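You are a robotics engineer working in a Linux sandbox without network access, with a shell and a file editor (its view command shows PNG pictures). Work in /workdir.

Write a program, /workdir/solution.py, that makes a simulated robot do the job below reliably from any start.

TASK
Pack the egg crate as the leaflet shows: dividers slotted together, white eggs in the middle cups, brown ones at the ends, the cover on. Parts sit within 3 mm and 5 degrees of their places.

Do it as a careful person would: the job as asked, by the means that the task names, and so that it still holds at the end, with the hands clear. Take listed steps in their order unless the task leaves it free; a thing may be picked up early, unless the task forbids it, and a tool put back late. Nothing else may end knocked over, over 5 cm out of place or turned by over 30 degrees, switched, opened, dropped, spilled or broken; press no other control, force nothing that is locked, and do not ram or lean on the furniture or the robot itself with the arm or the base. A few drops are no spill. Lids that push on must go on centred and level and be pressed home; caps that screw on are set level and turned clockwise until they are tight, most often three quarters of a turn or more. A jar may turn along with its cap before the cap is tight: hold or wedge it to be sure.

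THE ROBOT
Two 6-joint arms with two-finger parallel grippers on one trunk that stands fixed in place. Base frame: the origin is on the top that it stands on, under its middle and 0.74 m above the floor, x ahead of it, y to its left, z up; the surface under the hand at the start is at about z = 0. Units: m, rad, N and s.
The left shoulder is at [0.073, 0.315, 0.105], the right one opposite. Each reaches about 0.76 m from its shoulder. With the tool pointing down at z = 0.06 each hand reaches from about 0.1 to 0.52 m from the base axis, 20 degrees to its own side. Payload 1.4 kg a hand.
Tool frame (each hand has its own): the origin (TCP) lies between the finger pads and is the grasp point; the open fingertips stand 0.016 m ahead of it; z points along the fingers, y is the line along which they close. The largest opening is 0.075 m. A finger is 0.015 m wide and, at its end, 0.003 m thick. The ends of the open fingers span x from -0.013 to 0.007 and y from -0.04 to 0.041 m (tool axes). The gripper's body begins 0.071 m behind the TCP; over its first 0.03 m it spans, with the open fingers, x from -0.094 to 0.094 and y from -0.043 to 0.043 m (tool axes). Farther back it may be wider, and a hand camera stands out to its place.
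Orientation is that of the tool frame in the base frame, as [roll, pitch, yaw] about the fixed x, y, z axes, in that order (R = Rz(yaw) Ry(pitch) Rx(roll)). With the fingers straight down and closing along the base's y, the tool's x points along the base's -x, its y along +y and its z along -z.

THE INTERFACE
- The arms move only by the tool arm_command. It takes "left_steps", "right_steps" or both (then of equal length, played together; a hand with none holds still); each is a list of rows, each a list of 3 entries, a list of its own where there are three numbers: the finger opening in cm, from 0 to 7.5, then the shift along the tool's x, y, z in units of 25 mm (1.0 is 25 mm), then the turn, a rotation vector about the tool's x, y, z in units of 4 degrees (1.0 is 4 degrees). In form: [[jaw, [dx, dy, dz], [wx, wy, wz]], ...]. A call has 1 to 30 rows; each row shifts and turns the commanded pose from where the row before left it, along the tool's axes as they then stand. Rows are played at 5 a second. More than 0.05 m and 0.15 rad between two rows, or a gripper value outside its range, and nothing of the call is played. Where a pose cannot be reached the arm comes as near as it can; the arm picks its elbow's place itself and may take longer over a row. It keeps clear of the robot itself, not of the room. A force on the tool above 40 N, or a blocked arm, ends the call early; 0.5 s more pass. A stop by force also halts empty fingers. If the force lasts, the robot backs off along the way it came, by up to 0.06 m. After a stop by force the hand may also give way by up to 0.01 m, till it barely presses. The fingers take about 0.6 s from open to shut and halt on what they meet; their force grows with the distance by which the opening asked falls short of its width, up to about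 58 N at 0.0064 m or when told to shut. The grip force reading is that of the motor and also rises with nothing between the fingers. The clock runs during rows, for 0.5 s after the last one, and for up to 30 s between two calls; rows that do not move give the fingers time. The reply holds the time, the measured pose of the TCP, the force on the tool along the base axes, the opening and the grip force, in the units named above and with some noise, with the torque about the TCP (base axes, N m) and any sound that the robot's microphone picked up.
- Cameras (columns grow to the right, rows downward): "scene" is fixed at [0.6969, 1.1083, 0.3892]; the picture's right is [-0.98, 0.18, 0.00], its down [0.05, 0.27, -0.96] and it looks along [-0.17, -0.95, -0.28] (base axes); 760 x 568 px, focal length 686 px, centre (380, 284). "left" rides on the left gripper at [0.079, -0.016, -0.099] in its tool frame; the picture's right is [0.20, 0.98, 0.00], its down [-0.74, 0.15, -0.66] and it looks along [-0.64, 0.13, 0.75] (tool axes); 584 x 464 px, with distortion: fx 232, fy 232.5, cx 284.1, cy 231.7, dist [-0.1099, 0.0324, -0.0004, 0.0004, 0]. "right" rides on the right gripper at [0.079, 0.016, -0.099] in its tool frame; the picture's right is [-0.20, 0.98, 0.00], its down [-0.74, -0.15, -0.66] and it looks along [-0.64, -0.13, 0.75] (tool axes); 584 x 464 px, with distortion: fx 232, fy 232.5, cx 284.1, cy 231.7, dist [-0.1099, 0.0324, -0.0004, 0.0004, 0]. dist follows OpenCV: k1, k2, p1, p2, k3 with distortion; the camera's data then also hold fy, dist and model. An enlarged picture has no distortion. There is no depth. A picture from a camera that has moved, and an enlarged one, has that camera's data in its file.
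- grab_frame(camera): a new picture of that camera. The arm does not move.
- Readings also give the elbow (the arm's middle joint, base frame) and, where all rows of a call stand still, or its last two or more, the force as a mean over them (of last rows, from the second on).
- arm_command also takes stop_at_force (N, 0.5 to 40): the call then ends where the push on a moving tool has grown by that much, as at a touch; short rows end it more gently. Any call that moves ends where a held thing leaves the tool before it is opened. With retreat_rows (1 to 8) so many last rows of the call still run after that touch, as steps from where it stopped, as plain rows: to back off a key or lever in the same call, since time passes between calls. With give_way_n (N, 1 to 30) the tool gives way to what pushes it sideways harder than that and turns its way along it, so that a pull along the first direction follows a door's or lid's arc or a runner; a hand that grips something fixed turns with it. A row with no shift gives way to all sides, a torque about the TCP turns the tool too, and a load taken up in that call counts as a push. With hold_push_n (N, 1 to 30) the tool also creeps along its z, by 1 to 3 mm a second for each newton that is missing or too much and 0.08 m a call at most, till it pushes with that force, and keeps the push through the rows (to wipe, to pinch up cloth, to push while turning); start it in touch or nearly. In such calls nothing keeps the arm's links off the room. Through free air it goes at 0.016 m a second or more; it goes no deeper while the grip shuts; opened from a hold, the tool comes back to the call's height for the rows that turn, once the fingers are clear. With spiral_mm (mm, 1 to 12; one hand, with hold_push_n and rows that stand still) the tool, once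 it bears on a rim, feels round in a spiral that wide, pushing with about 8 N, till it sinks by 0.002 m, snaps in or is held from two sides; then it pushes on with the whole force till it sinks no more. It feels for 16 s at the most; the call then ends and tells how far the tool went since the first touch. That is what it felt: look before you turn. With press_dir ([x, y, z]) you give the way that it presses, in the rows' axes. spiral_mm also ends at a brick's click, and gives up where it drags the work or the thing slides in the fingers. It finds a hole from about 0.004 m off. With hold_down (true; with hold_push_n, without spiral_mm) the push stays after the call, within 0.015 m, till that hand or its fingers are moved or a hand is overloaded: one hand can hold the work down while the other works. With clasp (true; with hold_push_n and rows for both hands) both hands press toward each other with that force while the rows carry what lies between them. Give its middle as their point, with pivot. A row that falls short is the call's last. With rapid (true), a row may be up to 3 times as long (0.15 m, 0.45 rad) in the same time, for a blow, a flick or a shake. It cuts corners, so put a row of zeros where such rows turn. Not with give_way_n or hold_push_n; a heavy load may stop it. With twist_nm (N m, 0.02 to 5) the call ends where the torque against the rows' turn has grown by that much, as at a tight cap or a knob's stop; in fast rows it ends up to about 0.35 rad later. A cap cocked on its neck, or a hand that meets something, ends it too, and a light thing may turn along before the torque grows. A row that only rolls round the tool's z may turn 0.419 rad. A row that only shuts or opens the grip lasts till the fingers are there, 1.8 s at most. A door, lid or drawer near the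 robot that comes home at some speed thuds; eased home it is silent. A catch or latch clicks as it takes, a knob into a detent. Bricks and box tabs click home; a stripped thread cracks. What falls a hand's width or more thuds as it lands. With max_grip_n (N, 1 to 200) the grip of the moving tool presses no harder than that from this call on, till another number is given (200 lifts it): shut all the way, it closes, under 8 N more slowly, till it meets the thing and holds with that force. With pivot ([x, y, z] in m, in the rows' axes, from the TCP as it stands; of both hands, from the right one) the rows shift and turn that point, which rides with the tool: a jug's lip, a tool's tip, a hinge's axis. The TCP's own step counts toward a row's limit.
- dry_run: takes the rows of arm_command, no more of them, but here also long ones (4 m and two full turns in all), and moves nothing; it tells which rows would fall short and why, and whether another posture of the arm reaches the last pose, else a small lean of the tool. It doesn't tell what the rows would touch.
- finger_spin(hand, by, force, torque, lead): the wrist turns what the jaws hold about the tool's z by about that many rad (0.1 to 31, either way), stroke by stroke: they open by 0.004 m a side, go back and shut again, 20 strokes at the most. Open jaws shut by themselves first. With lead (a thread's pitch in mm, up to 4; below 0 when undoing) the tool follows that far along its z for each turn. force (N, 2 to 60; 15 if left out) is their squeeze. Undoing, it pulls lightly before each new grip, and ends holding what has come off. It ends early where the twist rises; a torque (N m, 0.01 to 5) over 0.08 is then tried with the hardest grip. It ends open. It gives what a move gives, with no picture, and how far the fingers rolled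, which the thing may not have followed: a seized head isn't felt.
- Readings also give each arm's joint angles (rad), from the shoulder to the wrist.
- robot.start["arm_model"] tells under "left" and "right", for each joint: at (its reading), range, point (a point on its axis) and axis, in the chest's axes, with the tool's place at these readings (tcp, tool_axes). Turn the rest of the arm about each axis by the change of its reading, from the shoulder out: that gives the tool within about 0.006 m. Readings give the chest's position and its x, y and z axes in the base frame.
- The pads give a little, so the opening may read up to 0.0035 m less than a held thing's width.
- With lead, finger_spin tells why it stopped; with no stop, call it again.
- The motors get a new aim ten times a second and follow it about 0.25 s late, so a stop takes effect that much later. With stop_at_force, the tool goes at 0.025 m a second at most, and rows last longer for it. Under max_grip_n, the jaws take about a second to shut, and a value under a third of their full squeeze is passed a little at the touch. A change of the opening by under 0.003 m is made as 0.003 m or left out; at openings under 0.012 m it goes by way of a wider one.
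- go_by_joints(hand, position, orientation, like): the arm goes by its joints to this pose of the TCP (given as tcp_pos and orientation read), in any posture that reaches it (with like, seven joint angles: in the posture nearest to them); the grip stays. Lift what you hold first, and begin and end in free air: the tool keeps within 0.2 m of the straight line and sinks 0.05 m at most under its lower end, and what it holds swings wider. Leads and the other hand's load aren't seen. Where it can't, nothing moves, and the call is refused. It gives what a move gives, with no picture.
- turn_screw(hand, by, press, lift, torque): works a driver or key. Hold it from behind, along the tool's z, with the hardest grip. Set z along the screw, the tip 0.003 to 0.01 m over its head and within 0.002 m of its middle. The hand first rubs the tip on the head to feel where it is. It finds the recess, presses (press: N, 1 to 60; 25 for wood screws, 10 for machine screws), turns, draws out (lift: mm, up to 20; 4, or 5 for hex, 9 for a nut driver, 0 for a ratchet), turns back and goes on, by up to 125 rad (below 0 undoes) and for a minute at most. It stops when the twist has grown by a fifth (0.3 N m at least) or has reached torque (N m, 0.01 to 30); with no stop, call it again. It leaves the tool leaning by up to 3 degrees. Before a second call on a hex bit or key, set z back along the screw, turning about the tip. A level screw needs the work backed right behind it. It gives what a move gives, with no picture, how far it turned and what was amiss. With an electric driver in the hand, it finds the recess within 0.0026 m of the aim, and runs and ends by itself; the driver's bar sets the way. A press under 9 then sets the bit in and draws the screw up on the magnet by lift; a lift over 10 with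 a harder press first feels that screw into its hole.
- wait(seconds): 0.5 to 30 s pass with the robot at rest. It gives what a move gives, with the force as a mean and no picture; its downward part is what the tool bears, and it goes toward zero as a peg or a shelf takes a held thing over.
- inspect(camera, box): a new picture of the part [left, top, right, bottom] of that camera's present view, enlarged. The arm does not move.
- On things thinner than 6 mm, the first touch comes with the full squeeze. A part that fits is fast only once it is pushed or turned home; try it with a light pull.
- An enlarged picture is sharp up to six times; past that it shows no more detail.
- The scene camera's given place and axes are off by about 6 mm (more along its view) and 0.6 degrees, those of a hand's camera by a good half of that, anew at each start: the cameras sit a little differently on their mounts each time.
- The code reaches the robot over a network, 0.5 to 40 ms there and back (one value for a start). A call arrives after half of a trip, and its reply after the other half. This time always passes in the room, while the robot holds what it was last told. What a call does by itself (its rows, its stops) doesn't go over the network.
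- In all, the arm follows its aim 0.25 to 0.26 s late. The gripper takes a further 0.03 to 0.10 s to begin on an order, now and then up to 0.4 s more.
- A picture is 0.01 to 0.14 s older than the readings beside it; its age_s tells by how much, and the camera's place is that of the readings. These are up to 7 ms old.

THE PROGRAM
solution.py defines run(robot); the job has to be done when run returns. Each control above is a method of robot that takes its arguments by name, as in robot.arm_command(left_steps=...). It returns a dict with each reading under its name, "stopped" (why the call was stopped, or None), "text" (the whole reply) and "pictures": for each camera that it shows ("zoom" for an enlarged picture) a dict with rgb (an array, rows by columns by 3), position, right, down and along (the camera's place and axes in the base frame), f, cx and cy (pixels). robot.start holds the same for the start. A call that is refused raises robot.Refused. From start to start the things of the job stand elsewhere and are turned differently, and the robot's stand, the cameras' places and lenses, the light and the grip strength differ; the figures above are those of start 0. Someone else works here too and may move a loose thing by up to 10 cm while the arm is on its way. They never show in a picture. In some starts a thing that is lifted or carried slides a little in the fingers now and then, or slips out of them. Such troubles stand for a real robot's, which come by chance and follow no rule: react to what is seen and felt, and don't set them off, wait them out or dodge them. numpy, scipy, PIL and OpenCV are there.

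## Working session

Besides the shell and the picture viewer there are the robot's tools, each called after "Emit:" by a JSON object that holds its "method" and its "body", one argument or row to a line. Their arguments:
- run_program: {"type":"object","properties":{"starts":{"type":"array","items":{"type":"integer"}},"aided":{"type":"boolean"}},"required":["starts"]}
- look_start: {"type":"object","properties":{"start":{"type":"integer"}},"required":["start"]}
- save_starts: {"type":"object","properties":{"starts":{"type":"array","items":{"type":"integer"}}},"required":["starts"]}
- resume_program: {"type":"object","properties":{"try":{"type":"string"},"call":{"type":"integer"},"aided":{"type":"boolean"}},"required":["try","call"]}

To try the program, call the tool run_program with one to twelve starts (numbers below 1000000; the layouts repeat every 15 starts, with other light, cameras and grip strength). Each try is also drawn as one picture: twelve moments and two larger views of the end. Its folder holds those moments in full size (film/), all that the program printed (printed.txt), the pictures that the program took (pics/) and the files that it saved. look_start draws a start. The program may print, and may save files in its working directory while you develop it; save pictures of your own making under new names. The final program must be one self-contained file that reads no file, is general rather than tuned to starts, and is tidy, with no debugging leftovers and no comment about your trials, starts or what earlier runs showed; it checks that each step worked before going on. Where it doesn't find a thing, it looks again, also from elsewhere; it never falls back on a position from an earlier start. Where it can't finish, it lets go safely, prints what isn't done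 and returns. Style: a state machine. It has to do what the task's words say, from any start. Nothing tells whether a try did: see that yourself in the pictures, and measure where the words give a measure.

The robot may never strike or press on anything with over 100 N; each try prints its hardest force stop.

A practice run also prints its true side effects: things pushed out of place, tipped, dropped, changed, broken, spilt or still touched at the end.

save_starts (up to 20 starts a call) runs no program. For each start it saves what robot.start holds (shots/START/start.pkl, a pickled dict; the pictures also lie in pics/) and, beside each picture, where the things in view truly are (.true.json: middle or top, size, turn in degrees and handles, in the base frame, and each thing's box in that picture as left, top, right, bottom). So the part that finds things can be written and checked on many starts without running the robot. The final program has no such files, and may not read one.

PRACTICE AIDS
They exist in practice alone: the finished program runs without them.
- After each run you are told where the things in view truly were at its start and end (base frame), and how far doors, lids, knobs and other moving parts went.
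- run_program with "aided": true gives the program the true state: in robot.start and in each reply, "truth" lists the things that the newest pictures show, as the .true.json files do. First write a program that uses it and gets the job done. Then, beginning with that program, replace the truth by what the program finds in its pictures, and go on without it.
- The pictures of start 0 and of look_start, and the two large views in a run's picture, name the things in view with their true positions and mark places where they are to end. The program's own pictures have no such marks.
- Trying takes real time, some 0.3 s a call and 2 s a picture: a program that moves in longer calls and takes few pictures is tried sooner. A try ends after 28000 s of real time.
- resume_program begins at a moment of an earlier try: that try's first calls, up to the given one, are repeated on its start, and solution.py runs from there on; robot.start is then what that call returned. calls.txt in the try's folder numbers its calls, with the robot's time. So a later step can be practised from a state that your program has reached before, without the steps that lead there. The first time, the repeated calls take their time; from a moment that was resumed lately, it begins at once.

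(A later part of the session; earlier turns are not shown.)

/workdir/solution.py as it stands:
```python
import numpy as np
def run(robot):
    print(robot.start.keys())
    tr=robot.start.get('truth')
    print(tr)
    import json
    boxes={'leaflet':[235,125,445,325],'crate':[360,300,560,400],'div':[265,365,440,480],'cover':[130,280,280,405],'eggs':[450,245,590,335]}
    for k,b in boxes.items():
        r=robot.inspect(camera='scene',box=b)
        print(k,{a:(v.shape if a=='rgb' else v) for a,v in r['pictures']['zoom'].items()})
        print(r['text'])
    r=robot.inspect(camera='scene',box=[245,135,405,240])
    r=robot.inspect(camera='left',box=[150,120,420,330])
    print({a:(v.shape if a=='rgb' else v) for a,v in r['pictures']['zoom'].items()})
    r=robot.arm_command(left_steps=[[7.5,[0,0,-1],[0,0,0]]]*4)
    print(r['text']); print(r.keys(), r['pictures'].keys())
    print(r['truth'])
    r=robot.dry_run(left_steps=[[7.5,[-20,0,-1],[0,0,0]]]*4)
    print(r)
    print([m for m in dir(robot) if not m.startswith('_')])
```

View /workdir/runs/003_start0/pics/001_zoom.png

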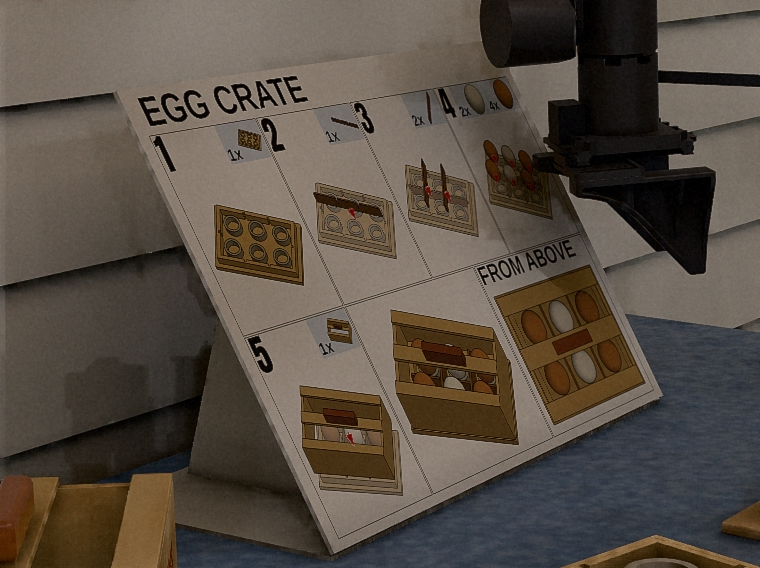

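View /workdir/runs/003_start0/pics/002_zoom.png

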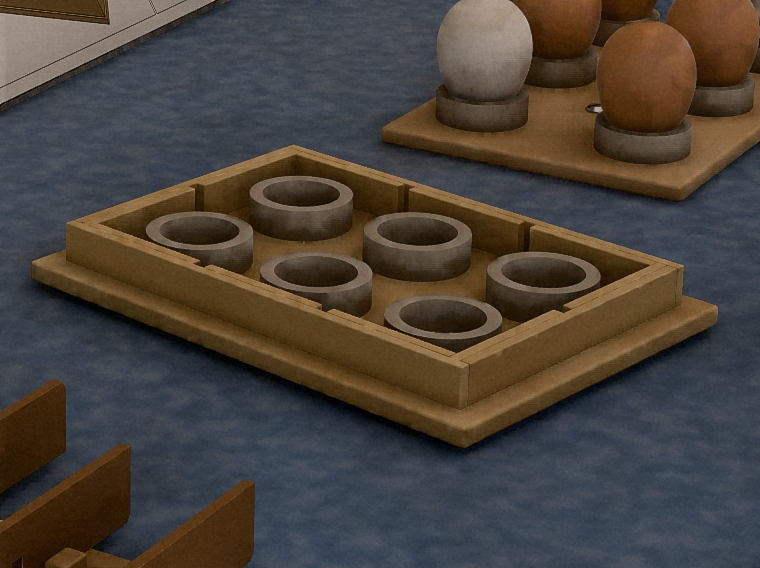

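View /workdir/runs/003_start0/pics/003_zoom.png

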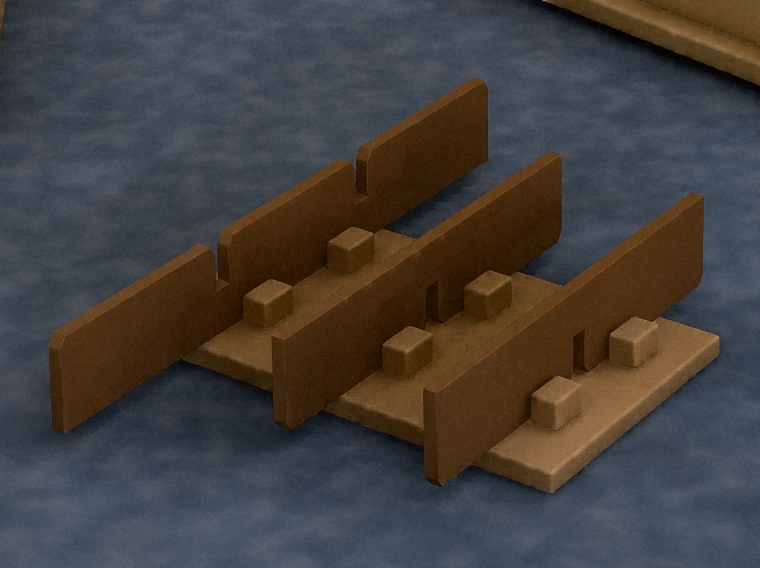

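View /workdir/runs/003_start0/film.png

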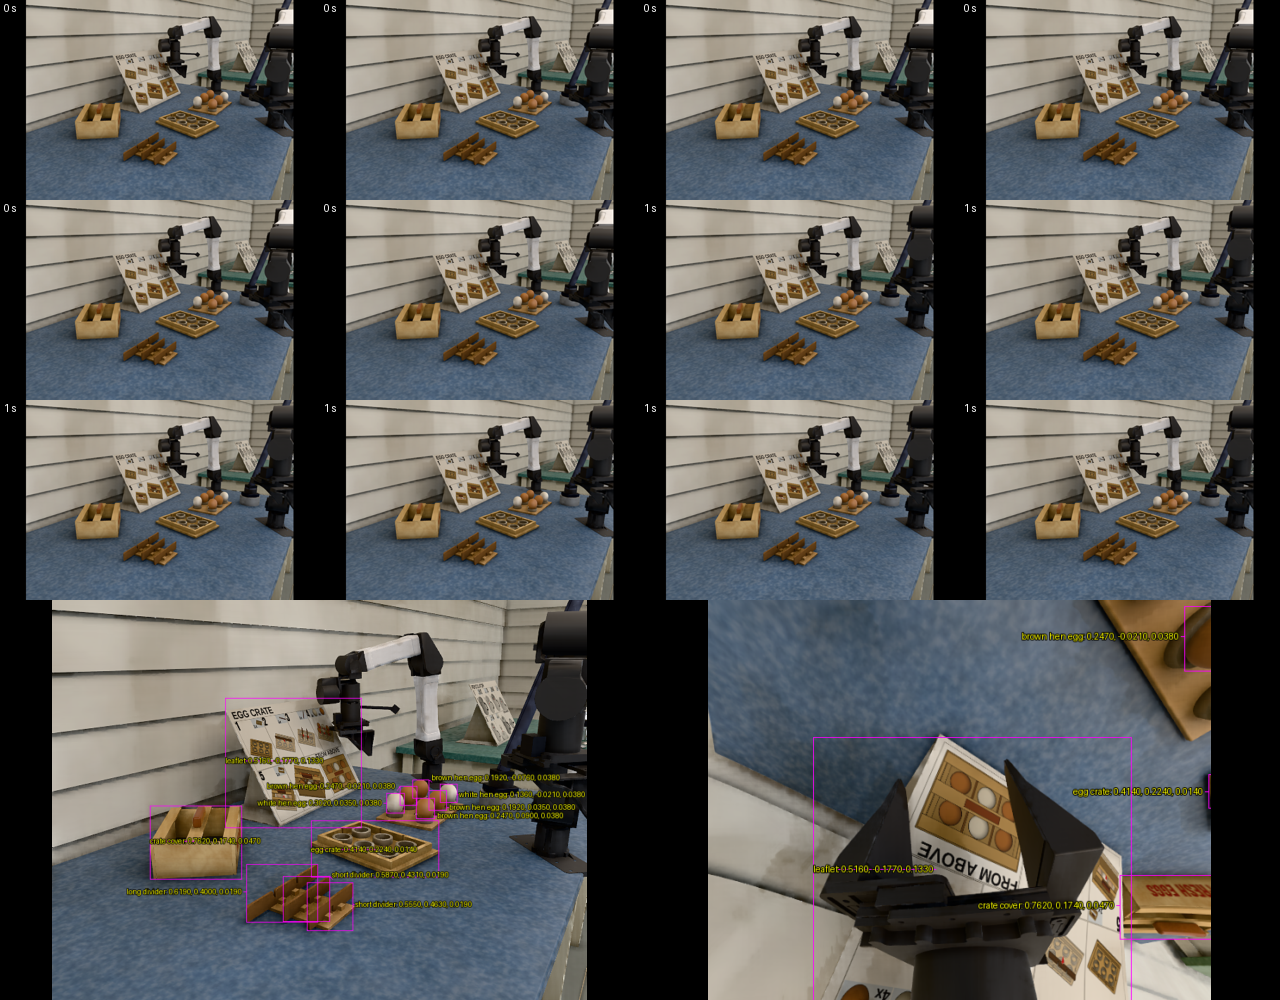

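View /workdir/runs/003_start0/pics/004_zoom.png

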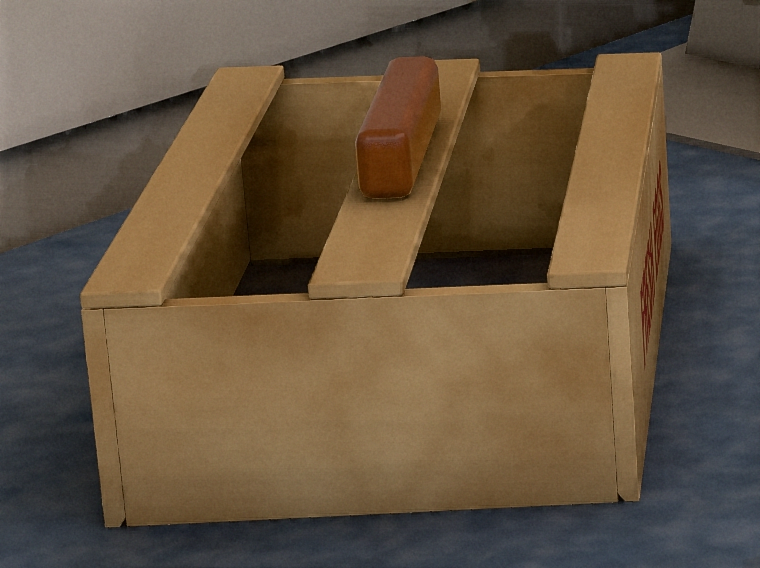

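View /workdir/runs/003_start0/pics/005_zoom.png

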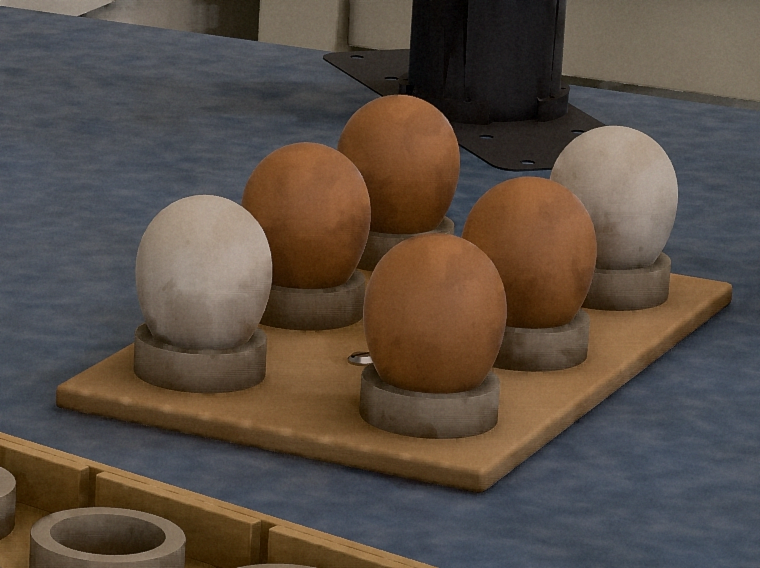

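View /workdir/runs/003_start0/pics/007_zoom.png

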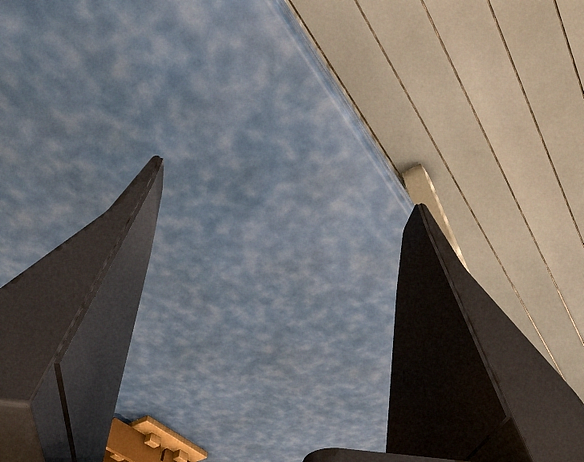

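```bash
mkdir -p /workdir/src /workdir/dev; cd /workdir; cat > dev/kin0.py <<'E'
import math, numpy as np, cv2
from scipy.spatial.transform import Rotation as Rot
def pose(R=None,p=None):
    T=np.eye(4)
    if R is not None: T[:3,:3]=R
    if p is not None: T[:3,3]=p
    return T
def inv(T):
    return pose(T[:3,:3].T,-T[:3,:3].T@T[:3,3])
def rv(v): return Rot.from_rotvec(v).as_matrix()
def vr(R): return Rot.from_matrix(R).as_rotvec()
def reading(r,h):
    return pose(Rot.from_euler('xyz',r[h+'_orientation']).as_matrix(),r[h+'_tcp_pos'])
def fk_poe(m,chest,q):
    T=np.eye(4)
    for a,p,ax,qq in zip(m['at'],m['point'],m['axis'],q):
        ax=np.array(ax,float)
        if not ax.any(): continue
        R=rv(ax/np.linalg.norm(ax)*(qq-a)); p=np.array(p)
        T=T@pose(R,p-R@p)
    T=T@pose(np.array(m['tool_axes']).T,m['tcp'])
    T[:3,3]+=chest
    return T
def down(yaw,tilt=0,lean=0):
    "tool -x along yaw; tilt: fingers swing toward yaw"
    return Rot.from_euler('z',yaw).as_matrix()@rv([0,-tilt,0])@rv([lean,0,0])@np.diag([-1.,1,-1])
def rows_between(A,B,jaw,step=0.03,ang=0.12):
    d=np.linalg.norm(B[:3,3]-A[:3,3]); w=vr(A[:3,:3].T@B[:3,:3])
    n=max(1,int(math.ceil(max(d/step,np.linalg.norm(w)/ang))))
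    out=[];P=A
    for i in range(1,n+1):
        Q=pose(A[:3,:3]@rv(w*i/n),A[:3,3]+(B[:3,3]-A[:3,3])*i/n)
        D=inv(P)@Q
        out.append([jaw,(D[:3,3]/0.025).tolist(),(vr(D[:3,:3])/math.radians(4)).tolist()]);P=Q
    return out
E
python3 - <<'E'
import sys;sys.path.insert(0,'dev')
from kin0 import *
import pickle
np.set_printoptions(precision=4,suppress=True,linewidth=150)
for s in [0,4,8,14]:
    d=pickle.load(open(f'shots/{s}/start.pkl','rb'))
    for h in ['left','right']:
        m=d['arm_model'][h]
        P=np.array(m['point']);A=np.array(m['axis']);R=np.array(m['tool_axes']).T;t=np.array(m['tcp'])
        W=P[5]+A[5]*((P[6]-P[5])@A[5])
        print(s,h,P[0],'sh',np.linalg.norm((P[1]-P[0])[:2]),'L',np.linalg.norm(P[3]-P[1]),np.linalg.norm(P[4]-P[3]),np.linalg.norm(W-P[4]),'W',R.T@(W-t),'ax6',R.T@A[6], d['chest position'])
        c=d['pictures'][h]; T=reading(d,h)
        print('    cam',T[:3,:3].T@(c['position']-T[:3,3]),T[:3,:3].T@c['right'],T[:3,:3].T@c['along'],c['f'],c['cx'],c['cy'],c['dist'])
E
cat > dev/exp1.py <<'E'
def run(robot):
    import pickle
    log=[]
    st=robot.start; m=st['arm_model']['left']; ch=np.array(st['chest position'])
    cmd=reading(st,'left')
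    def show(tag,r):
        T=reading(r,'left'); F=fk_poe(m,ch,r['left_joint angles'])
        print(tag,'t',r['t'],'p',np.round(T[:3,3]*1e3,1),'p-cmd',np.round((T[:3,3]-cmd[:3,3])*1e3,1),'rot',np.round(np.degrees(vr(T[:3,:3]@cmd[:3,:3].T)),2),'fk',np.round((F[:3,3]-T[:3,3])*1e3,1),'F',r['left_ft_force'],r['stopped'])
        log.append((tag,cmd.copy(),{k:v for k,v in r.items() if k not in('pictures','truth')}))
    def go(B,tag,**k):
        nonlocal cmd
        rows=rows_between(cmd,B,7.5,**k)
        while rows:
            r=robot.arm_command(left_steps=rows[:30]); rows=rows[30:]
        cmd=B; show(tag,r); return r
    go(pose(down(0),[0.36,0.3,0.10]),'go')
    for i in range(3): go(cmd.copy(),'zero')
    r=robot.wait(seconds=3); show('wait',r)
    for ax in range(3):
        for sgn,n in((1,6),(-1,10)):
            for i in range(n):
                B=cmd.copy();B[ax,3]+=sgn*0.001; go(B,f'ax{ax}{sgn:+d}')
    B=pose(down(0.3,0.3),[0.42,0.25,0.12])
    r=robot.go_by_joints(hand='left',position=B[:3,3].tolist(),orientation=Rot.from_matrix(B[:3,:3]).as_euler('xyz').tolist())
    cmd=B; show('gbj',r); print(r['text'])
    go(cmd.copy(),'zero')
    for p,yaw,tilt in [([0.5,0.25,0.10],0,0.3),([0.3,0.35,0.10],0.5,0),([0.25,0.2,0.13],-1,0),([0.45,0.35,0.13],1.2,0),([0.6,0.3,0.15],0,0.6),([0.36,0.3,0.10],0,0)]:
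        go(pose(down(yaw,tilt),p),'mv'); go(cmd.copy(),'zero')
    pickle.dump(log,open('log.pkl','wb'))
    import os; print(os.getcwd(), os.listdir('.'), os.cpu_count())
E
cat dev/kin0.py dev/exp1.py > solution.py
```

```text
0 left [ 0.06    0.3    -0.0409] sh 0.01997523466695699 L 0.2640467004149077 0.25214238041233766 0.07395872690420553 W [-0.044   0.0001 -0.1664] ax6 [ 0. -0. -1.] [-0.0, -0.0001, 0.1051]
    cam [ 0.0795 -0.0167 -0.099 ] [0.2044 0.9789 0.0004] [-0.6437  0.134   0.7535] 232.0 284.1 231.7 [-0.1099  0.0324 -0.0004  0.0004  0.    ]
0 right [ 0.06   -0.3    -0.0409] sh 0.019984243793548965 L 0.2640388607762123 0.25221024959346905 0.07407051686654076 W [-0.044   0.     -0.1663] ax6 [0.     0.0001 0.9999] [-0.0, -0.0001, 0.1051]
    cam [ 0.0796  0.0166 -0.0979] [-0.2026  0.9792 -0.0012] [-0.644  -0.1323  0.7534] 232.0 284.1 231.7 [-0.1099  0.0324 -0.0004  0.0004  0.    ]
4 left [ 0.06    0.3    -0.0409] sh 0.019960210419732564 L 0.2640367019942493 0.25229946492214367 0.07402763547012271 W [-0.044   0.     -0.1663] ax6 [-0.0001 -0.     -1.0001] [0.0002, 0.0, 0.1049]
    cam [ 0.0786 -0.0164 -0.0993] [0.2016 0.9795 0.0005] [-0.6441  0.1321  0.7534] 232.0 284.1 231.7 [-0.1099  0.0324 -0.0004  0.0004  0.    ]
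4 right [ 0.06   -0.3    -0.0409] sh 0.020000999975001255 L 0.26401812437785405 0.25225074826449967 0.07404325855407967 W [-0.044   0.     -0.1663] ax6 [-0. -0.  1.] [0.0002, 0.0, 0.1049]
    cam [ 0.0795  0.016  -0.0984] [-0.2046  0.9788  0.0011] [-0.6437 -0.1354  0.7532] 232.0 284.1 231.7 [-0.1099  0.0324 -0.0004  0.0004  0.    ]
8 left [ 0.06    0.3    -0.0409] sh 0.020000999975001255 L 0.26402198772071994 0.25225203666174834 0.07399589509808265 W [-0.044  -0.     -0.1663] ax6 [ 0.      0.     -1.0001] [0.0, 0.0001, 0.1051]
    cam [ 0.0786 -0.0163 -0.0991] [0.2008 0.9796 0.0014] [-0.6438  0.1309  0.754 ] 232.0 284.1 231.7 [-0.1099  0.0324 -0.0004  0.0004  0.    ]
8 right [ 0.06   -0.3    -0.0409] sh 0.020000999975001255 L 0.26401784030629444 0.252245178348368 0.07395496414865167 W [-0.0441  0.     -0.1663] ax6 [ 0. -0.  1.] [0.0, 0.0001, 0.1051]
    cam [ 0.0784  0.016  -0.0982] [-0.2059  0.9786  0.0003] [-0.643  -0.1354  0.7538] 232.0 284.1 231.7 [-0.1099  0.0324 -0.0004  0.0004  0.    ]
14 left [ 0.06    0.3    -0.0409] sh 0.02002623279601037 L 0.2640400348432033 0.2522603417107017 0.07397858061603962 W [-0.0441 -0.0001 -0.1662] ax6 [ 0.     -0.     -0.9999] [0.0001, 0.0001, 0.1049]
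    cam [ 0.0789 -0.0169 -0.0989] [0.2043 0.9789 0.0022] [-0.6423  0.1324  0.7549] 232.0 284.1 231.7 [-0.1099  0.0324 -0.0004  0.0004  0.    ]
14 right [ 0.06   -0.3    -0.0409] sh 0.020000999975001255 L 0.26401191261001844 0.2522542764751472 0.07403121594059035 W [-0.0439 -0.     -0.1663] ax6 [-0.      0.      0.9999] [0.0001, 0.0001, 0.1049]
    cam [ 0.0797  0.0159 -0.0986] [-0.2013  0.9795  0.0014] [-0.6427 -0.133   0.7546] 232.0 284.1 231.7 [-0.1099  0.0324 -0.0004  0.0004  0.    ]
```

Emit:
{"method": "run_program", "body": {
  "starts": [0]
}}

```text
start 0: the program ran to its end; ended at 64 s after 67 calls; force stops 0; side effects: none; picture: runs/004_start0/film.png
truly, at the start (base frame, m): egg crate middle [0.414, 0.224, 0.014], turned 123.0 degrees; long divider middle [0.619, 0.4, 0.019], turned -135.0 degrees; short divider middle [0.555, 0.463, 0.019], turned -135.0 degrees; short divider middle [0.587, 0.431, 0.019], turned -135.0 degrees; brown hen egg middle [0.247, -0.021, 0.038], turned -135.0 degrees; white hen egg middle [0.302, 0.035, 0.038], turned -135.0 degrees; brown hen egg middle [0.192, -0.076, 0.038], turned -135.0 degrees; brown hen egg middle [0.247, 0.09, 0.038], turned -135.0 degrees; white hen egg middle [0.136, -0.021, 0.038], turned -135.0 degrees; brown hen egg middle [0.192, 0.035, 0.038], turned -135.0 degrees; crate cover middle [0.762, 0.174, 0.047], turned -95.0 degrees; leaflet middle [0.516, -0.177, 0.133], turned -133.0 degrees
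truly, at the end (base frame, m): egg crate middle [0.414, 0.224, 0.014], turned 123.0 degrees; long divider middle [0.619, 0.4, 0.019], turned -135.0 degrees; short divider middle [0.555, 0.463, 0.019], turned -135.0 degrees; short divider middle [0.587, 0.431, 0.019], turned -135.0 degrees; brown hen egg middle [0.247, -0.021, 0.038], turned -135.0 degrees; white hen egg middle [0.302, 0.035, 0.038], turned -135.0 degrees; brown hen egg middle [0.247, 0.09, 0.038], turned -135.0 degrees; white hen egg middle [0.136, -0.021, 0.038], turned -135.0 degrees; brown hen egg middle [0.192, 0.035, 0.038], turned -135.0 degrees; crate cover middle [0.762, 0.174, 0.047], turned -95.0 degrees; leaflet middle [0.516, -0.177, 0.133], turned -133.0 degrees
.8 -3.5] rot [ 0.02  0.97 -0.1 ] fk [-0.3 -0.6 -0.2] F [-2.1, 0.3, -1.9] None
t: 43.3
left_tcp_pos: [0.418, 0.2508, 0.1165]
left_orientation: [3.136, 0.284, -2.845]
left_ft_force: [-2.1, 0.3, -1.9]
left_wrist_torque: [-0.02, 0.02, -0.04]
left_grip_width: 0.075
left_grasp_force: 0.2
left_joint angles: [0.145, 0.255, 0.0, 1.559, 1.072, 1.695, 0.426]
left_elbow: [0.1461, 0.2882, 0.3609]
right_tcp_pos: [0.2983, -0.2434, 0.1272]
right_orientation: [3.138, -0.012, 3.138]
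right_ft_force: [0.8, 0.3, 0.4]
right_wrist_torque: [-0.02, 0.01, 0.01]
right_grip_width: 0.075
right_grasp_force: 0.1
right_joint angles: [0.194, 0.07, 0.0, 1.747, 1.335, 1.566, 0.197]
right_elbow: [0.0981, -0.2928, 0.3681]
chest position: [-0.0, -0.0001, 0.1051]
chest axes: [[1.0, 0.0, 0.0], [0.0, 1.0, 0.0], [0.0, 0.0, 1.0]]
zero t 44.0 p [418.  250.6 116.7] p-cmd [-2.   0.6 -3.3] rot [-0.08  0.93 -0.14] fk [-0.3 -0.3 -0.4] F [-0.9, -0.2, -0.2] None
mv t 45.1 p [499.9 248.4 102.4] p-cmd [-0.1 -1.6  2.4] rot [ 0.09 -0.29  0.23] fk [-0.4  0.  -0.2] F [-2.8, 1.4, -1.8] None
zero t 45.8 p [500.5 249.1 102.8] p-cmd [ 0.5 -0.9  2.8] rot [ 0.09 -0.29  0.29] fk [ 0.1 -0.8  0.4] F [-1.1, -0.4, -0.4] None
mv t 48.0 p [303.1 350.6 100.1] p-cmd [3.1 0.6 0.1] rot [ 0.42 -0.23 -0.37] fk [-0.1 -0.3 -0.1] F [2.4, 1.0, 1.7] None
zero t 48.7 p [301.7 350.5  99.5] p-cmd [ 1.7  0.5 -0.5] rot [ 0.46  0.06 -0.37] fk [ 0.2 -0.4  0.1] F [1.4, -0.4, -0.8] None
mv t 51.8 p [249.3 199.9 129.1] p-cmd [-0.7 -0.1 -0.9] rot [-0.21  0.32  0.48] fk [0.2 0.4 0.3] F [-0.2, 0.9, 0.3] None
zero t 52.5 p [249.4 199.9 129. ] p-cmd [-0.6 -0.1 -1. ] rot [-0.13  0.3   0.48] fk [0.5 0.1 0.3] F [0.4, 1.0, 0.5] None
mv t 56.8 p [449.  347.2 131.2] p-cmd [-1.  -2.8  1.2] rot [ 0.28 -0.07 -0.6 ] fk [-0.1 -0.5  0.1] F [-2.8, -0.3, -1.2] None
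zero t 57.5 p [450.4 347.7 131.2] p-cmd [ 0.4 -2.3  1.2] rot [ 0.23 -0.19 -0.6 ] fk [ 0.  -0.2 -0.2] F [-1.1, -0.3, 0.7] None
mv t 60.4 p [599.1 300.5 150.6] p-cmd [-0.9  0.5  0.6] rot [-0.08  0.17  0.56] fk [ 0.3 -0.2  0.5] F [-4.6, -0.5, -2.9] None
zero t 61.1 p [599.2 300.6 150.9] p-cmd [-0.8  0.6  0.9] rot [-0.08  0.11  0.61] fk [ 0.2 -0.3  0.2] F [-1.8, -0.1, 0.3] None
mv t 63.5 p [361.8 299.8  98.4] p-cmd [ 1.8 -0.2 -1.6] rot [ 0.09 -0.23  0.09] fk [ 0.  -0.3 -0.1] F [-0.9, 0.8, -0.6] None
zero t 64.2 p [361.6 299.5  98.5] p-cmd [ 1.6 -0.5 -1.5] rot [ 0.21 -0.11 -0.02] fk [ 0.3 -0.2  0. ] F [1.0, -0.8, 1.5] None
/workdir/runs/004_start0 ['.link', 'solution.py', 'printed.txt', 'pics', 'log.pkl'] 2
```

```bash
cd /workdir; head -53 runs/004_start0/printed.txt | cut -c1-150
```

```text
go t 2.6 p [359.9 300.1 100.6] p-cmd [-0.1  0.1  0.6] rot [-0.38  0.   -0.03] fk [ 0.1 -0.4 -0.1] F [-1.3, 0.5, -0.3] None
zero t 3.3 p [360.  300.  100.6] p-cmd [0.  0.  0.6] rot [-0.26 -0.    0.02] fk [-0.   0.1  0.2] F [-0.8, -0.2, -0.3] None
zero t 4.0 p [360.  300.  100.6] p-cmd [0.  0.  0.6] rot [-0.26 -0.    0.02] fk [-0.   0.1  0.2] F [-1.5, 0.7, -0.3] None
zero t 4.7 p [360.  300.  100.6] p-cmd [0.  0.  0.6] rot [-0.26 -0.    0.02] fk [-0.   0.1 -0.1] F [0.0, 0.8, -0.4] None
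wait t 8.2 p [360.1 299.9 100.7] p-cmd [ 0.1 -0.1  0.7] rot [-0.26 -0.    0.02] fk [0.4 0.2 0.2] F [-1.7, 0.6, -0.9] None
ax0+1 t 8.9 p [361.2 299.5 101.6] p-cmd [ 0.2 -0.5  1.6] rot [-0.26 -0.11  0.02] fk [-0.4  0.2  0.6] F [-1.5, 0.6, -0.3] None
ax0+1 t 9.6 p [362.1 299.3 101.3] p-cmd [ 0.1 -0.7  1.3] rot [-0.26 -0.    0.02] fk [-0.  -0.2 -0.1] F [-0.5, 0.6, -0.4] None
ax0+1 t 10.3 p [362.6 299.4 101.1] p-cmd [-0.4 -0.6  1.1] rot [-0.26 -0.    0.02] fk [0.3 0.3 0.4] F [-2.9, 0.3, -0.6] None
ax0+1 t 11.1 p [362.8 299.3 100.8] p-cmd [-1.2 -0.7  0.8] rot [-0.26 -0.    0.02] fk [ 0.3 -0.2  0.1] F [-0.6, 0.6, -0.8] None
ax0+1 t 11.8 p [365.  299.8  99.9] p-cmd [ 0.  -0.2 -0.1] rot [-0.26  0.11  0.02] fk [-0.1 -0.1  0.2] F [-1.7, 0.4, -1.0] None
ax0+1 t 12.5 p [365.  299.7 100. ] p-cmd [-1.  -0.3  0. ] rot [-0.26  0.11  0.02] fk [-0.1  0.   0.1] F [-0.7, 0.5, -1.0] None
ax0-1 t 13.2 p [365.  299.7 100. ] p-cmd [ 0.  -0.3  0. ] rot [-0.26  0.11  0.02] fk [-0.1  0.   0.1] F [-1.1, -0.2, 0.3] None
ax0-1 t 13.9 p [364.9 299.7 100.1] p-cmd [ 0.9 -0.3  0.1] rot [-0.26 -0.    0.02] fk [-0.   0.   0.3] F [0.6, 0.1, 0.9] None
ax0-1 t 14.6 p [363.9 299.9  99.6] p-cmd [ 0.9 -0.1 -0.4] rot [-0.26  0.23 -0.03] fk [-0.1 -0.2 -0. ] F [0.6, 0.9, -0.1] None
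ax0-1 t 15.3 p [363.1 299.7  99.6] p-cmd [ 1.1 -0.3 -0.4] rot [-0.26  0.34 -0.03] fk [-0.   0.  -0.1] F [0.1, 0.8, 0.3] None
ax0-1 t 16.1 p [363.1 299.7  99.5] p-cmd [ 2.1 -0.3 -0.5] rot [-0.26  0.34 -0.03] fk [-0.  0.  0.] F [-0.6, -0.1, 0.2] None
ax0-1 t 16.8 p [361.4 299.8  99. ] p-cmd [ 1.4 -0.2 -1. ] rot [-0.32  0.4  -0.03] fk [-0.1 -0.1 -0. ] F [0.5, -0.1, 0.8] None
ax0-1 t 17.5 p [359.5 299.5  99.2] p-cmd [ 0.5 -0.5 -0.8] rot [-0.32  0.4  -0.03] fk [-0.   0.2  0.3] F [1.1, -0.5, -0.1] None
ax0-1 t 18.2 p [358.8 299.6  99.4] p-cmd [ 0.8 -0.4 -0.6] rot [-0.32  0.52 -0.03] fk [-0.1  0.1  0. ] F [0.8, 0.2, 0.2] None
ax0-1 t 18.9 p [357.1 299.2  98.5] p-cmd [ 0.1 -0.8 -1.5] rot [-0.32  0.52 -0.03] fk [ 0.3 -0.1  0.3] F [-1.1, 0.7, -0.3] None
ax0-1 t 19.6 p [356.6 299.4  98.7] p-cmd [ 0.6 -0.6 -1.3] rot [-0.32  0.4  -0.03] fk [0.  0.3 0.3] F [1.4, -0.6, 0.3] None
ax1+1 t 20.3 p [356.5 300.1  98.7] p-cmd [ 0.5 -0.9 -1.3] rot [-0.32  0.4  -0.03] fk [-0.2 -0.1  0.1] F [1.2, -0.5, 0.4] None
ax1+1 t 21.1 p [356.5 301.   98.8] p-cmd [ 0.5 -1.  -1.2] rot [-0.32  0.4   0.09] fk [-0.2 -0.4  0. ] F [0.6, 0.2, 0.3] None
ax1+1 t 21.8 p [356.5 301.1  98.8] p-cmd [ 0.5 -1.9 -1.2] rot [-0.32  0.52  0.09] fk [-0.2 -0.5  0. ] F [-0.3, 0.3, -0.1] None
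ax1+1 t 22.5 p [356.5 301.4  98.8] p-cmd [ 0.5 -2.6 -1.2] rot [-0.32  0.4   0.09] fk [-0.2 -0.1  0. ] F [1.1, 0.3, -1.1] None
ax1+1 t 23.2 p [356.5 303.3  98.8] p-cmd [ 0.5 -1.7 -1.2] rot [-0.32  0.4   0.09] fk [-0.2 -0.3  0. ] F [1.2, -0.6, 0.3] None
ax1+1 t 23.9 p [356.5 303.3  98.7] p-cmd [ 0.5 -2.7 -1.3] rot [-0.32  0.4   0.09] fk [-0.2 -0.3  0.1] F [-0.3, -0.2, -0.2] None
ax1-1 t 24.6 p [356.5 303.1  98.8] p-cmd [ 0.5 -1.9 -1.2] rot [-0.32  0.4   0.09] fk [-0.2 -0.1  0. ] F [0.0, 0.3, 0.6] None
ax1-1 t 25.3 p [356.4 302.4  98.9] p-cmd [ 0.4 -1.6 -1.1] rot [-0.32  0.4  -0.03] fk [-0.1  0.  -0.1] F [0.9, 0.4, 0.5] None
ax1-1 t 26.0 p [356.4 302.5  98.8] p-cmd [ 0.4 -0.5 -1.2] rot [-0.32  0.4  -0.03] fk [-0.1 -0.1  0. ] F [0.2, 0.0, -0.3] None
ax1-1 t 26.8 p [356.3 301.6  98.9] p-cmd [ 0.3 -0.4 -1.1] rot [-0.32  0.4  -0.09] fk [ 0.  -0.1 -0.1] F [0.1, -0.2, -0.8] None
ax1-1 t 27.5 p [356.3 301.1  98.9] p-cmd [ 0.3  0.1 -1.1] rot [-0.32  0.4  -0.03] fk [ 0.  -0.3  0.2] F [0.3, 1.1, 0.5] None
ax1-1 t 28.2 p [356.5 299.7  98.8] p-cmd [ 0.5 -0.3 -1.2] rot [-0.32  0.4  -0.03] fk [-0.2  0.   0. ] F [0.3, 0.3, -0.5] None
ax1-1 t 28.9 p [356.5 298.5  99. ] p-cmd [ 0.5 -0.5 -1. ] rot [-0.32  0.4  -0.03] fk [-0.2 -0.2  0.1] F [0.4, 0.9, 0.2] None
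ax1-1 t 29.6 p [356.5 298.1  99. ] p-cmd [ 0.5  0.1 -1. ] rot [-0.32  0.4  -0.03] fk [-0.2 -0.1  0.1] F [0.1, -0.2, 0.4] None
ax1-1 t 30.3 p [356.3 296.5  98.9] p-cmd [ 0.3 -0.5 -1.1] rot [-0.32  0.4  -0.03] fk [0.  0.1 0.2] F [-0.2, 0.0, 0.3] None
ax1-1 t 31.0 p [356.2 295.6  98.9] p-cmd [ 0.2 -0.4 -1.1] rot [-0.32  0.4  -0.03] fk [0.1 0.  0.2] F [1.2, 0.8, 0.1] None
ax2+1 t 31.7 p [356.  296.4  99.1] p-cmd [ 0.   0.4 -1.9] rot [-0.32  0.52  0.09] fk [ 0.1  0.1 -0.2] F [-3.1, 0.0, -1.7] None
ax2+1 t 32.5 p [356.4 295.4 100.9] p-cmd [ 0.4 -0.6 -1.1] rot [-0.32  0.52 -0.03] fk [ 0.1  0.2 -0. ] F [0.0, -0.1, -0.4] None
ax2+1 t 33.2 p [355.4 295.8 100.5] p-cmd [-0.6 -0.2 -2.5] rot [-0.32  0.57  0.02] fk [ 0.3 -0.2  0.5] F [-0.9, -0.6, 0.1] None
ax2+1 t 33.9 p [356.3 295.9 102.3] p-cmd [ 0.3 -0.1 -1.7] rot [-0.32  0.52  0.02] fk [-0.2 -0.3 -0.1] F [0.6, 0.5, -0.1] None
ax2+1 t 34.6 p [356.1 296.5 102.7] p-cmd [ 0.1  0.5 -2.3] rot [-0.32  0.52  0.21] fk [-0.   0.1 -0.5] F [0.2, -0.3, -1.4] None
ax2+1 t 35.3 p [356.  295.9 102.3] p-cmd [ 0.  -0.1 -3.7] rot [-0.32  0.52  0.04] fk [-0.2  0.  -0. ] F [0.4, 0.5, -0.8] None
ax2-1 t 36.0 p [356.  295.9 102.3] p-cmd [ 0.  -0.1 -2.7] rot [-0.32  0.52  0.04] fk [-0.2  0.  -0. ] F [-0.2, 0.8, -0.3] None
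ax2-1 t 36.7 p [356.7 296.6 102.7] p-cmd [ 0.7  0.6 -1.3] rot [-0.32  0.29  0.09] fk [-0.1 -0.  -0. ] F [-1.1, -0.2, -0.6] None
ax2-1 t 37.5 p [356.7 296.1 102. ] p-cmd [ 0.7  0.1 -1. ] rot [-0.32  0.29 -0.02] fk [-0.2 -0.2  0.2] F [0.3, -0.3, 0.6] None
ax2-1 t 38.2 p [356.8 295.2 101.8] p-cmd [ 0.8 -0.8 -0.2] rot [-0.32  0.23 -0.02] fk [-0.3  0.4 -0.1] F [0.2, 0.3, 0.1] None
ax2-1 t 38.9 p [356.8 295.3 101.9] p-cmd [ 0.8 -0.7  0.9] rot [-0.32  0.23 -0.02] fk [-0.3  0.3 -0.2] F [0.5, -0.6, -0.4] None
ax2-1 t 39.6 p [356.7 295.3 100.5] p-cmd [ 0.7 -0.7  0.5] rot [-0.32  0.23 -0.02] fk [ 0.2  0.3 -0.2] F [1.5, 0.4, 0.8] None
ax2-1 t 40.3 p [355.9 295.4  99. ] p-cmd [-0.1 -0.6  0. ] rot [-0.32  0.29 -0.02] fk [-0.1  0.1  0.3] F [0.0, 0.7, 0.2] None
ax2-1 t 41.0 p [356.5 295.4  98.3] p-cmd [ 0.5 -0.6  0.3] rot [-0.32  0.23 -0.02] fk [-0.1  0.1 -0.2] F [0.8, 1.0, 0.6] None
ax2-1 t 41.7 p [356.8 295.4  97.6] p-cmd [ 0.8 -0.6  0.6] rot [-0.32  0.11  0.03] fk [-0.2  0.2 -0.3] F [1.4, 0.8, 0.1] None
ax2-1 t 42.4 p [356.2 295.7  95.8] p-cmd [ 0.2 -0.3 -0.2] rot [-0.32  0.23  0.09] fk [ 0.3 -0.1  0.3] F [1.0, 0.6, 0.3] None
```

```bash
cd /workdir; cat >> dev/kin0.py <<'E'
L1,L2,L3,SH,BEND=0.264,0.2522,0.074,0.02,0.2402
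WR=np.array([-0.044,0,-0.1663])
def ik(T,side):
    "side +1 left, -1 right. returns 7 joints or nan"
    T=np.asarray(T); R=T[...,:3,:3]; W=T[...,:3,3]+R@WR-np.array([0.06,0.3*side,0.105])
    phi=np.arctan2(W[...,1],W[...,0]); c,s=np.cos(phi),np.sin(phi)
    er=np.stack([c,s,0*c],-1); et=np.stack([-s,c,0*c],-1)
    z=R[...,:,2]; x=R[...,:,0]
    beta=np.arcsin(np.clip((z*et).sum(-1),-1,1)); th=np.arctan2((z*er).sum(-1),z[...,2])%(2*np.pi)
    r=np.hypot(W[...,0],W[...,1])-SH-L3*np.sin(th); h=W[...,2]-L3*np.cos(th)
    d2=r*r+h*h; ce=(d2-L1*L1-L2*L2)/(2*L1*L2)
    e=np.where(abs(ce)<=1,np.arccos(np.clip(ce,-1,1)),np.nan)
    q2=np.arctan2(r,h)-np.arctan2(L2*np.sin(e),L1+L2*np.cos(e)); q3=e+BEND; q4=th-q2-q3
    x0=er*np.cos(th)[...,None]-np.array([0,0,1.])*np.sin(th)[...,None]
    gam=np.arctan2((np.cross(x0,x)*z).sum(-1),(x0*x).sum(-1))
    return np.stack([-side*phi,q2,0*q2,q3,q4,np.pi/2+side*beta,-side*gam],-1)
E
python3 - <<'E'
import sys;sys.path.insert(0,'dev')
from kin0 import *
import pickle
np.set_printoptions(precision=4,suppress=True,linewidth=150)
d=pickle.load(open(f'shots/0/start.pkl','rb'))
rng=np.random.default_rng(0)
for h,s in (('left',1),('right',-1)):
    for i in range(3):
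        q=np.array(d[h+'_joint angles'])+rng.normal(0,.3,7);q[2]=0
        T=fk_poe(d['arm_model'][h],np.array(d['chest position']),q)
        print(q,ik(T,s)-q)
E
```

```text
[-0.8493  0.0184  0.      1.7975  1.1533  1.6915 -0.4958] [ 0.0004 -0.0001  0.     -0.0004  0.0005  0.      0.0005]
[-0.6029 -0.1531  0.      1.579   1.3264  0.8855 -0.9526] [ 0.0006 -0.     -0.     -0.0007  0.0003  0.0002  0.0007]
[-1.2608 -0.1617  0.      1.6711  1.4375  1.8958 -0.9256] [ 0.0002 -0.0001 -0.     -0.0004  0.0005  0.      0.0003]
[ 0.6049 -0.1296  0.      2.018   1.3632  1.343  -0.0795] [-0.0003  0.0001 -0.     -0.0006  0.0006 -0.0001 -0.0003]
[0.0577 0.1361 0.     1.6842 1.2872 1.7283 0.2614] [-0.0003  0.0003  0.     -0.0009  0.0005 -0.0001 -0.0002]
[ 0.3016 -0.1261  0.      1.9822  1.783   1.1883  0.6512] [-0.0006  0.0001 -0.     -0.0005  0.0006  0.0002 -0.0005]
```

```bash
cd /workdir; cat > dev/util.py <<'E'
import pickle
class Dev:
    def __init__(s,robot):
        s.r=robot; s.cmd={h:reading(robot.start,h) for h in('left','right')}; s.jaw={'left':7.5,'right':7.5}; s.shots=[]; s.last=robot.start
    def go(s,h,B,jaw=None,**k):
        if jaw is not None: s.jaw[h]=jaw
        rows=rows_between(s.cmd[h],B,s.jaw[h]); rows+=[[s.jaw[h],[0,0,0],[0,0,0]]]*2
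        while rows:
            r=s.r.arm_command(**{h+'_steps':rows[:30]},**k); rows=rows[30:]
            for key in r:
                if 'reach' in key: print(key,r[key])
            if r['stopped']: print('STOP',r['stopped']); break
        s.cmd[h]=B; s.last=r; return r
    def shot(s,tag,cam,box=None):
        r=s.r.inspect(camera=cam,box=box) if box else s.r.grab_frame(camera=cam)
        p=list(r['pictures'].values())[0]
        s.shots.append(dict(tag=tag,cam=cam,pic=p,truth=r.get('truth'),read={k:v for k,v in s.last.items() if k not in('pictures','truth')}))
        return p
    def zoom_at(s,tag,cam,pic,P,half):
        d=np.array(P)-pic['position']; z=d@pic['along']; u=pic['cx']+pic['f']*(d@pic['right'])/z; v=pic['cy']+pic['f']*(d@pic['down'])/z
        w=pic['f']*half/z; H,W=pic['rgb'].shape[:2]
        return s.shot(tag,cam,[int(max(0,u-w)),int(max(0,v-w*.75)),int(min(W,u+w)),int(min(H,v+w*.75))])
    def save(s): pickle.dump(s.shots,open('shots.pkl','wb'))
E
cat > dev/exp2.py <<'E'
def run(robot):
    D=Dev(robot); sc=robot.start['pictures']['scene']
    D.go('left',pose(down(0),[0.36,0.3,0.17]))
    D.go('left',pose(down(1.2),[0.15,0.6,0.15]))
    D.zoom_at('s_crate','scene',sc,[0.277,0.104,0.014],0.16)
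    D.zoom_at('s_rack','scene',sc,[0.26,0.32,0.014],0.14)
    D.zoom_at('s_cover','scene',sc,[0.465,0.387,0.05],0.17)
    D.zoom_at('s_eggs','scene',sc,[0.3,-0.24,0.03],0.22)
    D.zoom_at('s_egg1','scene',sc,[0.499,-0.245,0.022],0.08)
    D.go('left',pose(down(0),[0.36,0.3,0.17]))
    for i,(p,yaw,tilt) in enumerate([([0.32,0.11,0.16],0,0),([0.32,0.11,0.08],0.22,0),([0.27,0.05,0.08],-1.35,0),([0.27,0.16,0.08],1.2,0),([0.24,0.11,0.08],0,0),([0.40,0.13,0.08],0.22,0),([0.30,0.11,0.10],-0.6,0.4)]):
        T=pose(down(yaw,tilt),p); print(ik(T,1))
        D.go('left',T); D.shot(f'crate{i}','left'); D.shot(f'crate{i}z','left',[134,0,434,230])
    D.zoom_at('s_grip','scene',sc,[0.26,0.13,0.17],0.22)
    for i,(p,yaw,tilt) in enumerate([([0.29,0.32,0.15],0,0),([0.29,0.32,0.08],0,0),([0.26,0.28,0.08],-1.57,0),([0.26,0.36,0.08],1.57,0)]):
        T=pose(down(yaw,tilt),p); print(ik(T,1))
        D.go('left',T); D.shot(f'rack{i}','left'); D.shot(f'rack{i}z','left',[134,0,434,230])
    D.go('left',pose(down(1.0),[0.26,0.36,0.16]))
    for i,(p,yaw,tilt) in enumerate([([0.38,0.36,0.17],0.3,0),([0.47,0.39,0.17],0.7,0.25),([0.48,0.37,0.15],-0.8,0.1)]):
        T=pose(down(yaw,tilt),p); print(ik(T,1))
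        D.go('left',T); D.shot(f'cover{i}','left')
    D.save()
E
cat dev/kin0.py dev/util.py dev/exp2.py > solution.py
```

```text
(no output)
```

Emit:
{"method": "run_program", "body": {
  "starts": [8]
}}

```text
start 8: the program ran to its end; ended at 52 s after 49 calls; force stops 0; side effects: none; picture: runs/005_start8/film.png
truly, at the start (base frame, m): egg crate middle [0.277, 0.104, 0.014], turned 13.0 degrees; long divider middle [0.305, 0.32, 0.019], turned -90.0 degrees; short divider middle [0.215, 0.32, 0.019], turned -90.0 degrees; short divider middle [0.26, 0.32, 0.019], turned -90.0 degrees; brown hen egg middle [0.499, -0.245, 0.022], turned 99.0 degrees; white hen egg middle [0.339, -0.162, 0.038], turned -90.0 degrees; brown hen egg middle [0.251, -0.388, 0.021], turned -92.0 degrees; brown hen egg middle [0.261, -0.162, 0.038], turned -90.0 degrees; white hen egg middle [0.261, -0.318, 0.038], turned -90.0 degrees; brown hen egg middle [0.261, -0.24, 0.038], turned -90.0 degrees; crate cover middle [0.465, 0.387, 0.047], turned 133.0 degrees; leaflet middle [0.618, -0.171, 0.133], turned -93.0 degrees
truly, at the end (base frame, m): egg crate middle [0.277, 0.104, 0.014], turned 13.0 degrees; long divider middle [0.305, 0.32, 0.019], turned -90.0 degrees; short divider middle [0.215, 0.32, 0.019], turned -90.0 degrees; short divider middle [0.26, 0.32, 0.019], turned -90.0 degrees; brown hen egg middle [0.499, -0.245, 0.022], turned 99.0 degrees; white hen egg middle [0.339, -0.162, 0.038], turned -90.0 degrees; brown hen egg middle [0.251, -0.388, 0.021], turned -92.0 degrees; brown hen egg middle [0.261, -0.162, 0.038], turned -90.0 degrees; white hen egg middle [0.261, -0.318, 0.038], turned -90.0 degrees; brown hen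 egg middle [0.261, -0.24, 0.038], turned -90.0 degrees; crate cover middle [0.465, 0.387, 0.047], turned 133.0 degrees; leaflet middle [0.618, -0.171, 0.133], turned -93.0 degrees
[0.55859932 0.3510519  0.         1.27087    1.51967075 1.57079633
 0.55859932]
[0.53709785 0.31931847 0.         1.63232625 1.18994794 1.57079633
 0.75709785]
[ 0.92743195  0.37136838  0.          1.56167359  1.20855069  1.57079633
 -0.42256805]
[ 0.41293    -0.07939525 -0.          2.08135325  1.13963465  1.57079633
  1.61293   ]
[0.70345645 0.09873929 0.         1.90138457 1.1414688  1.57079633
 0.70345645]
[0.39665823 0.57269174 0.         1.26438835 1.30451256 1.57079633
 0.61665823]
[ 0.67561993 -0.06530603 -0.          1.99530771  0.81261646  1.6002203
  0.06967069]
[-0.07286348  0.01300008  0.          1.71334997  1.41524261  1.57079633
 -0.07286348]
[-0.07286348  0.02748839  0.          1.97742627  1.13667799  1.57079633
 -0.07286348]
[ 0.30965204 -0.22397567 -0.          2.20271167  1.16285666  1.57079633
 -1.26034796]
[-0.47944754 -0.16228603 -0.          2.15360443  1.15027425  1.57079633
  1.09055246]
[-0.1989778   0.40967899  0.          1.14824255  1.58367111  1.57079633
  0.1010222 ]
left hand out of reach, approached as far as the arm can row 5 (row 5: joint 4 at its end (1 is at the shoulder); short by 0.006 m and 0.035 rad)
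[-0.21773001  0.60373099  0.          0.83444919  1.48093832  1.68579346
  0.46941102]
[-0.11455605  0.78540723  0.          0.60900882  1.68603447  1.49161642
 -0.91213342]
```

```bash
cd /workdir; cat > dev/mont.py <<'E'
import sys,pickle,cv2,numpy as np
def mont(ims,cols,out,labels=None,scale=1):
    H=max(i.shape[0] for i in ims);W=max(i.shape[1] for i in ims)
    rows=(len(ims)+cols-1)//cols
    M=np.zeros((rows*H,cols*W,3),np.uint8)
    for k,i in enumerate(ims):
        i=np.ascontiguousarray(i).copy()
        if labels: cv2.putText(i,str(labels[k]),(4,16),0,0.55,(255,255,0),1,cv2.LINE_AA)
        M[k//cols*H:k//cols*H+i.shape[0],k%cols*W:k%cols*W+i.shape[1]]=i
    if scale!=1: M=cv2.resize(M,None,fx=scale,fy=scale,interpolation=cv2.INTER_AREA)
    cv2.imwrite(out,M[...,::-1])
if __name__=='__main__':
    S=pickle.load(open(sys.argv[1],'rb')); tags=sys.argv[4:]
    S=[s for t in tags for s in S if s['tag']==t] if tags else S
    mont([s['pic']['rgb'] for s in S],int(sys.argv[3]),sys.argv[2],[s['tag'] for s in S])
E
P=runs/005_start8/shots.pkl
python3 dev/mont.py $P v/a.png 2 s_crate s_rack s_cover s_grip
python3 dev/mont.py $P v/b.png 3 crate0 crate1 crate2 crate1z crate3 crate6
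```

```text
(no output)
```

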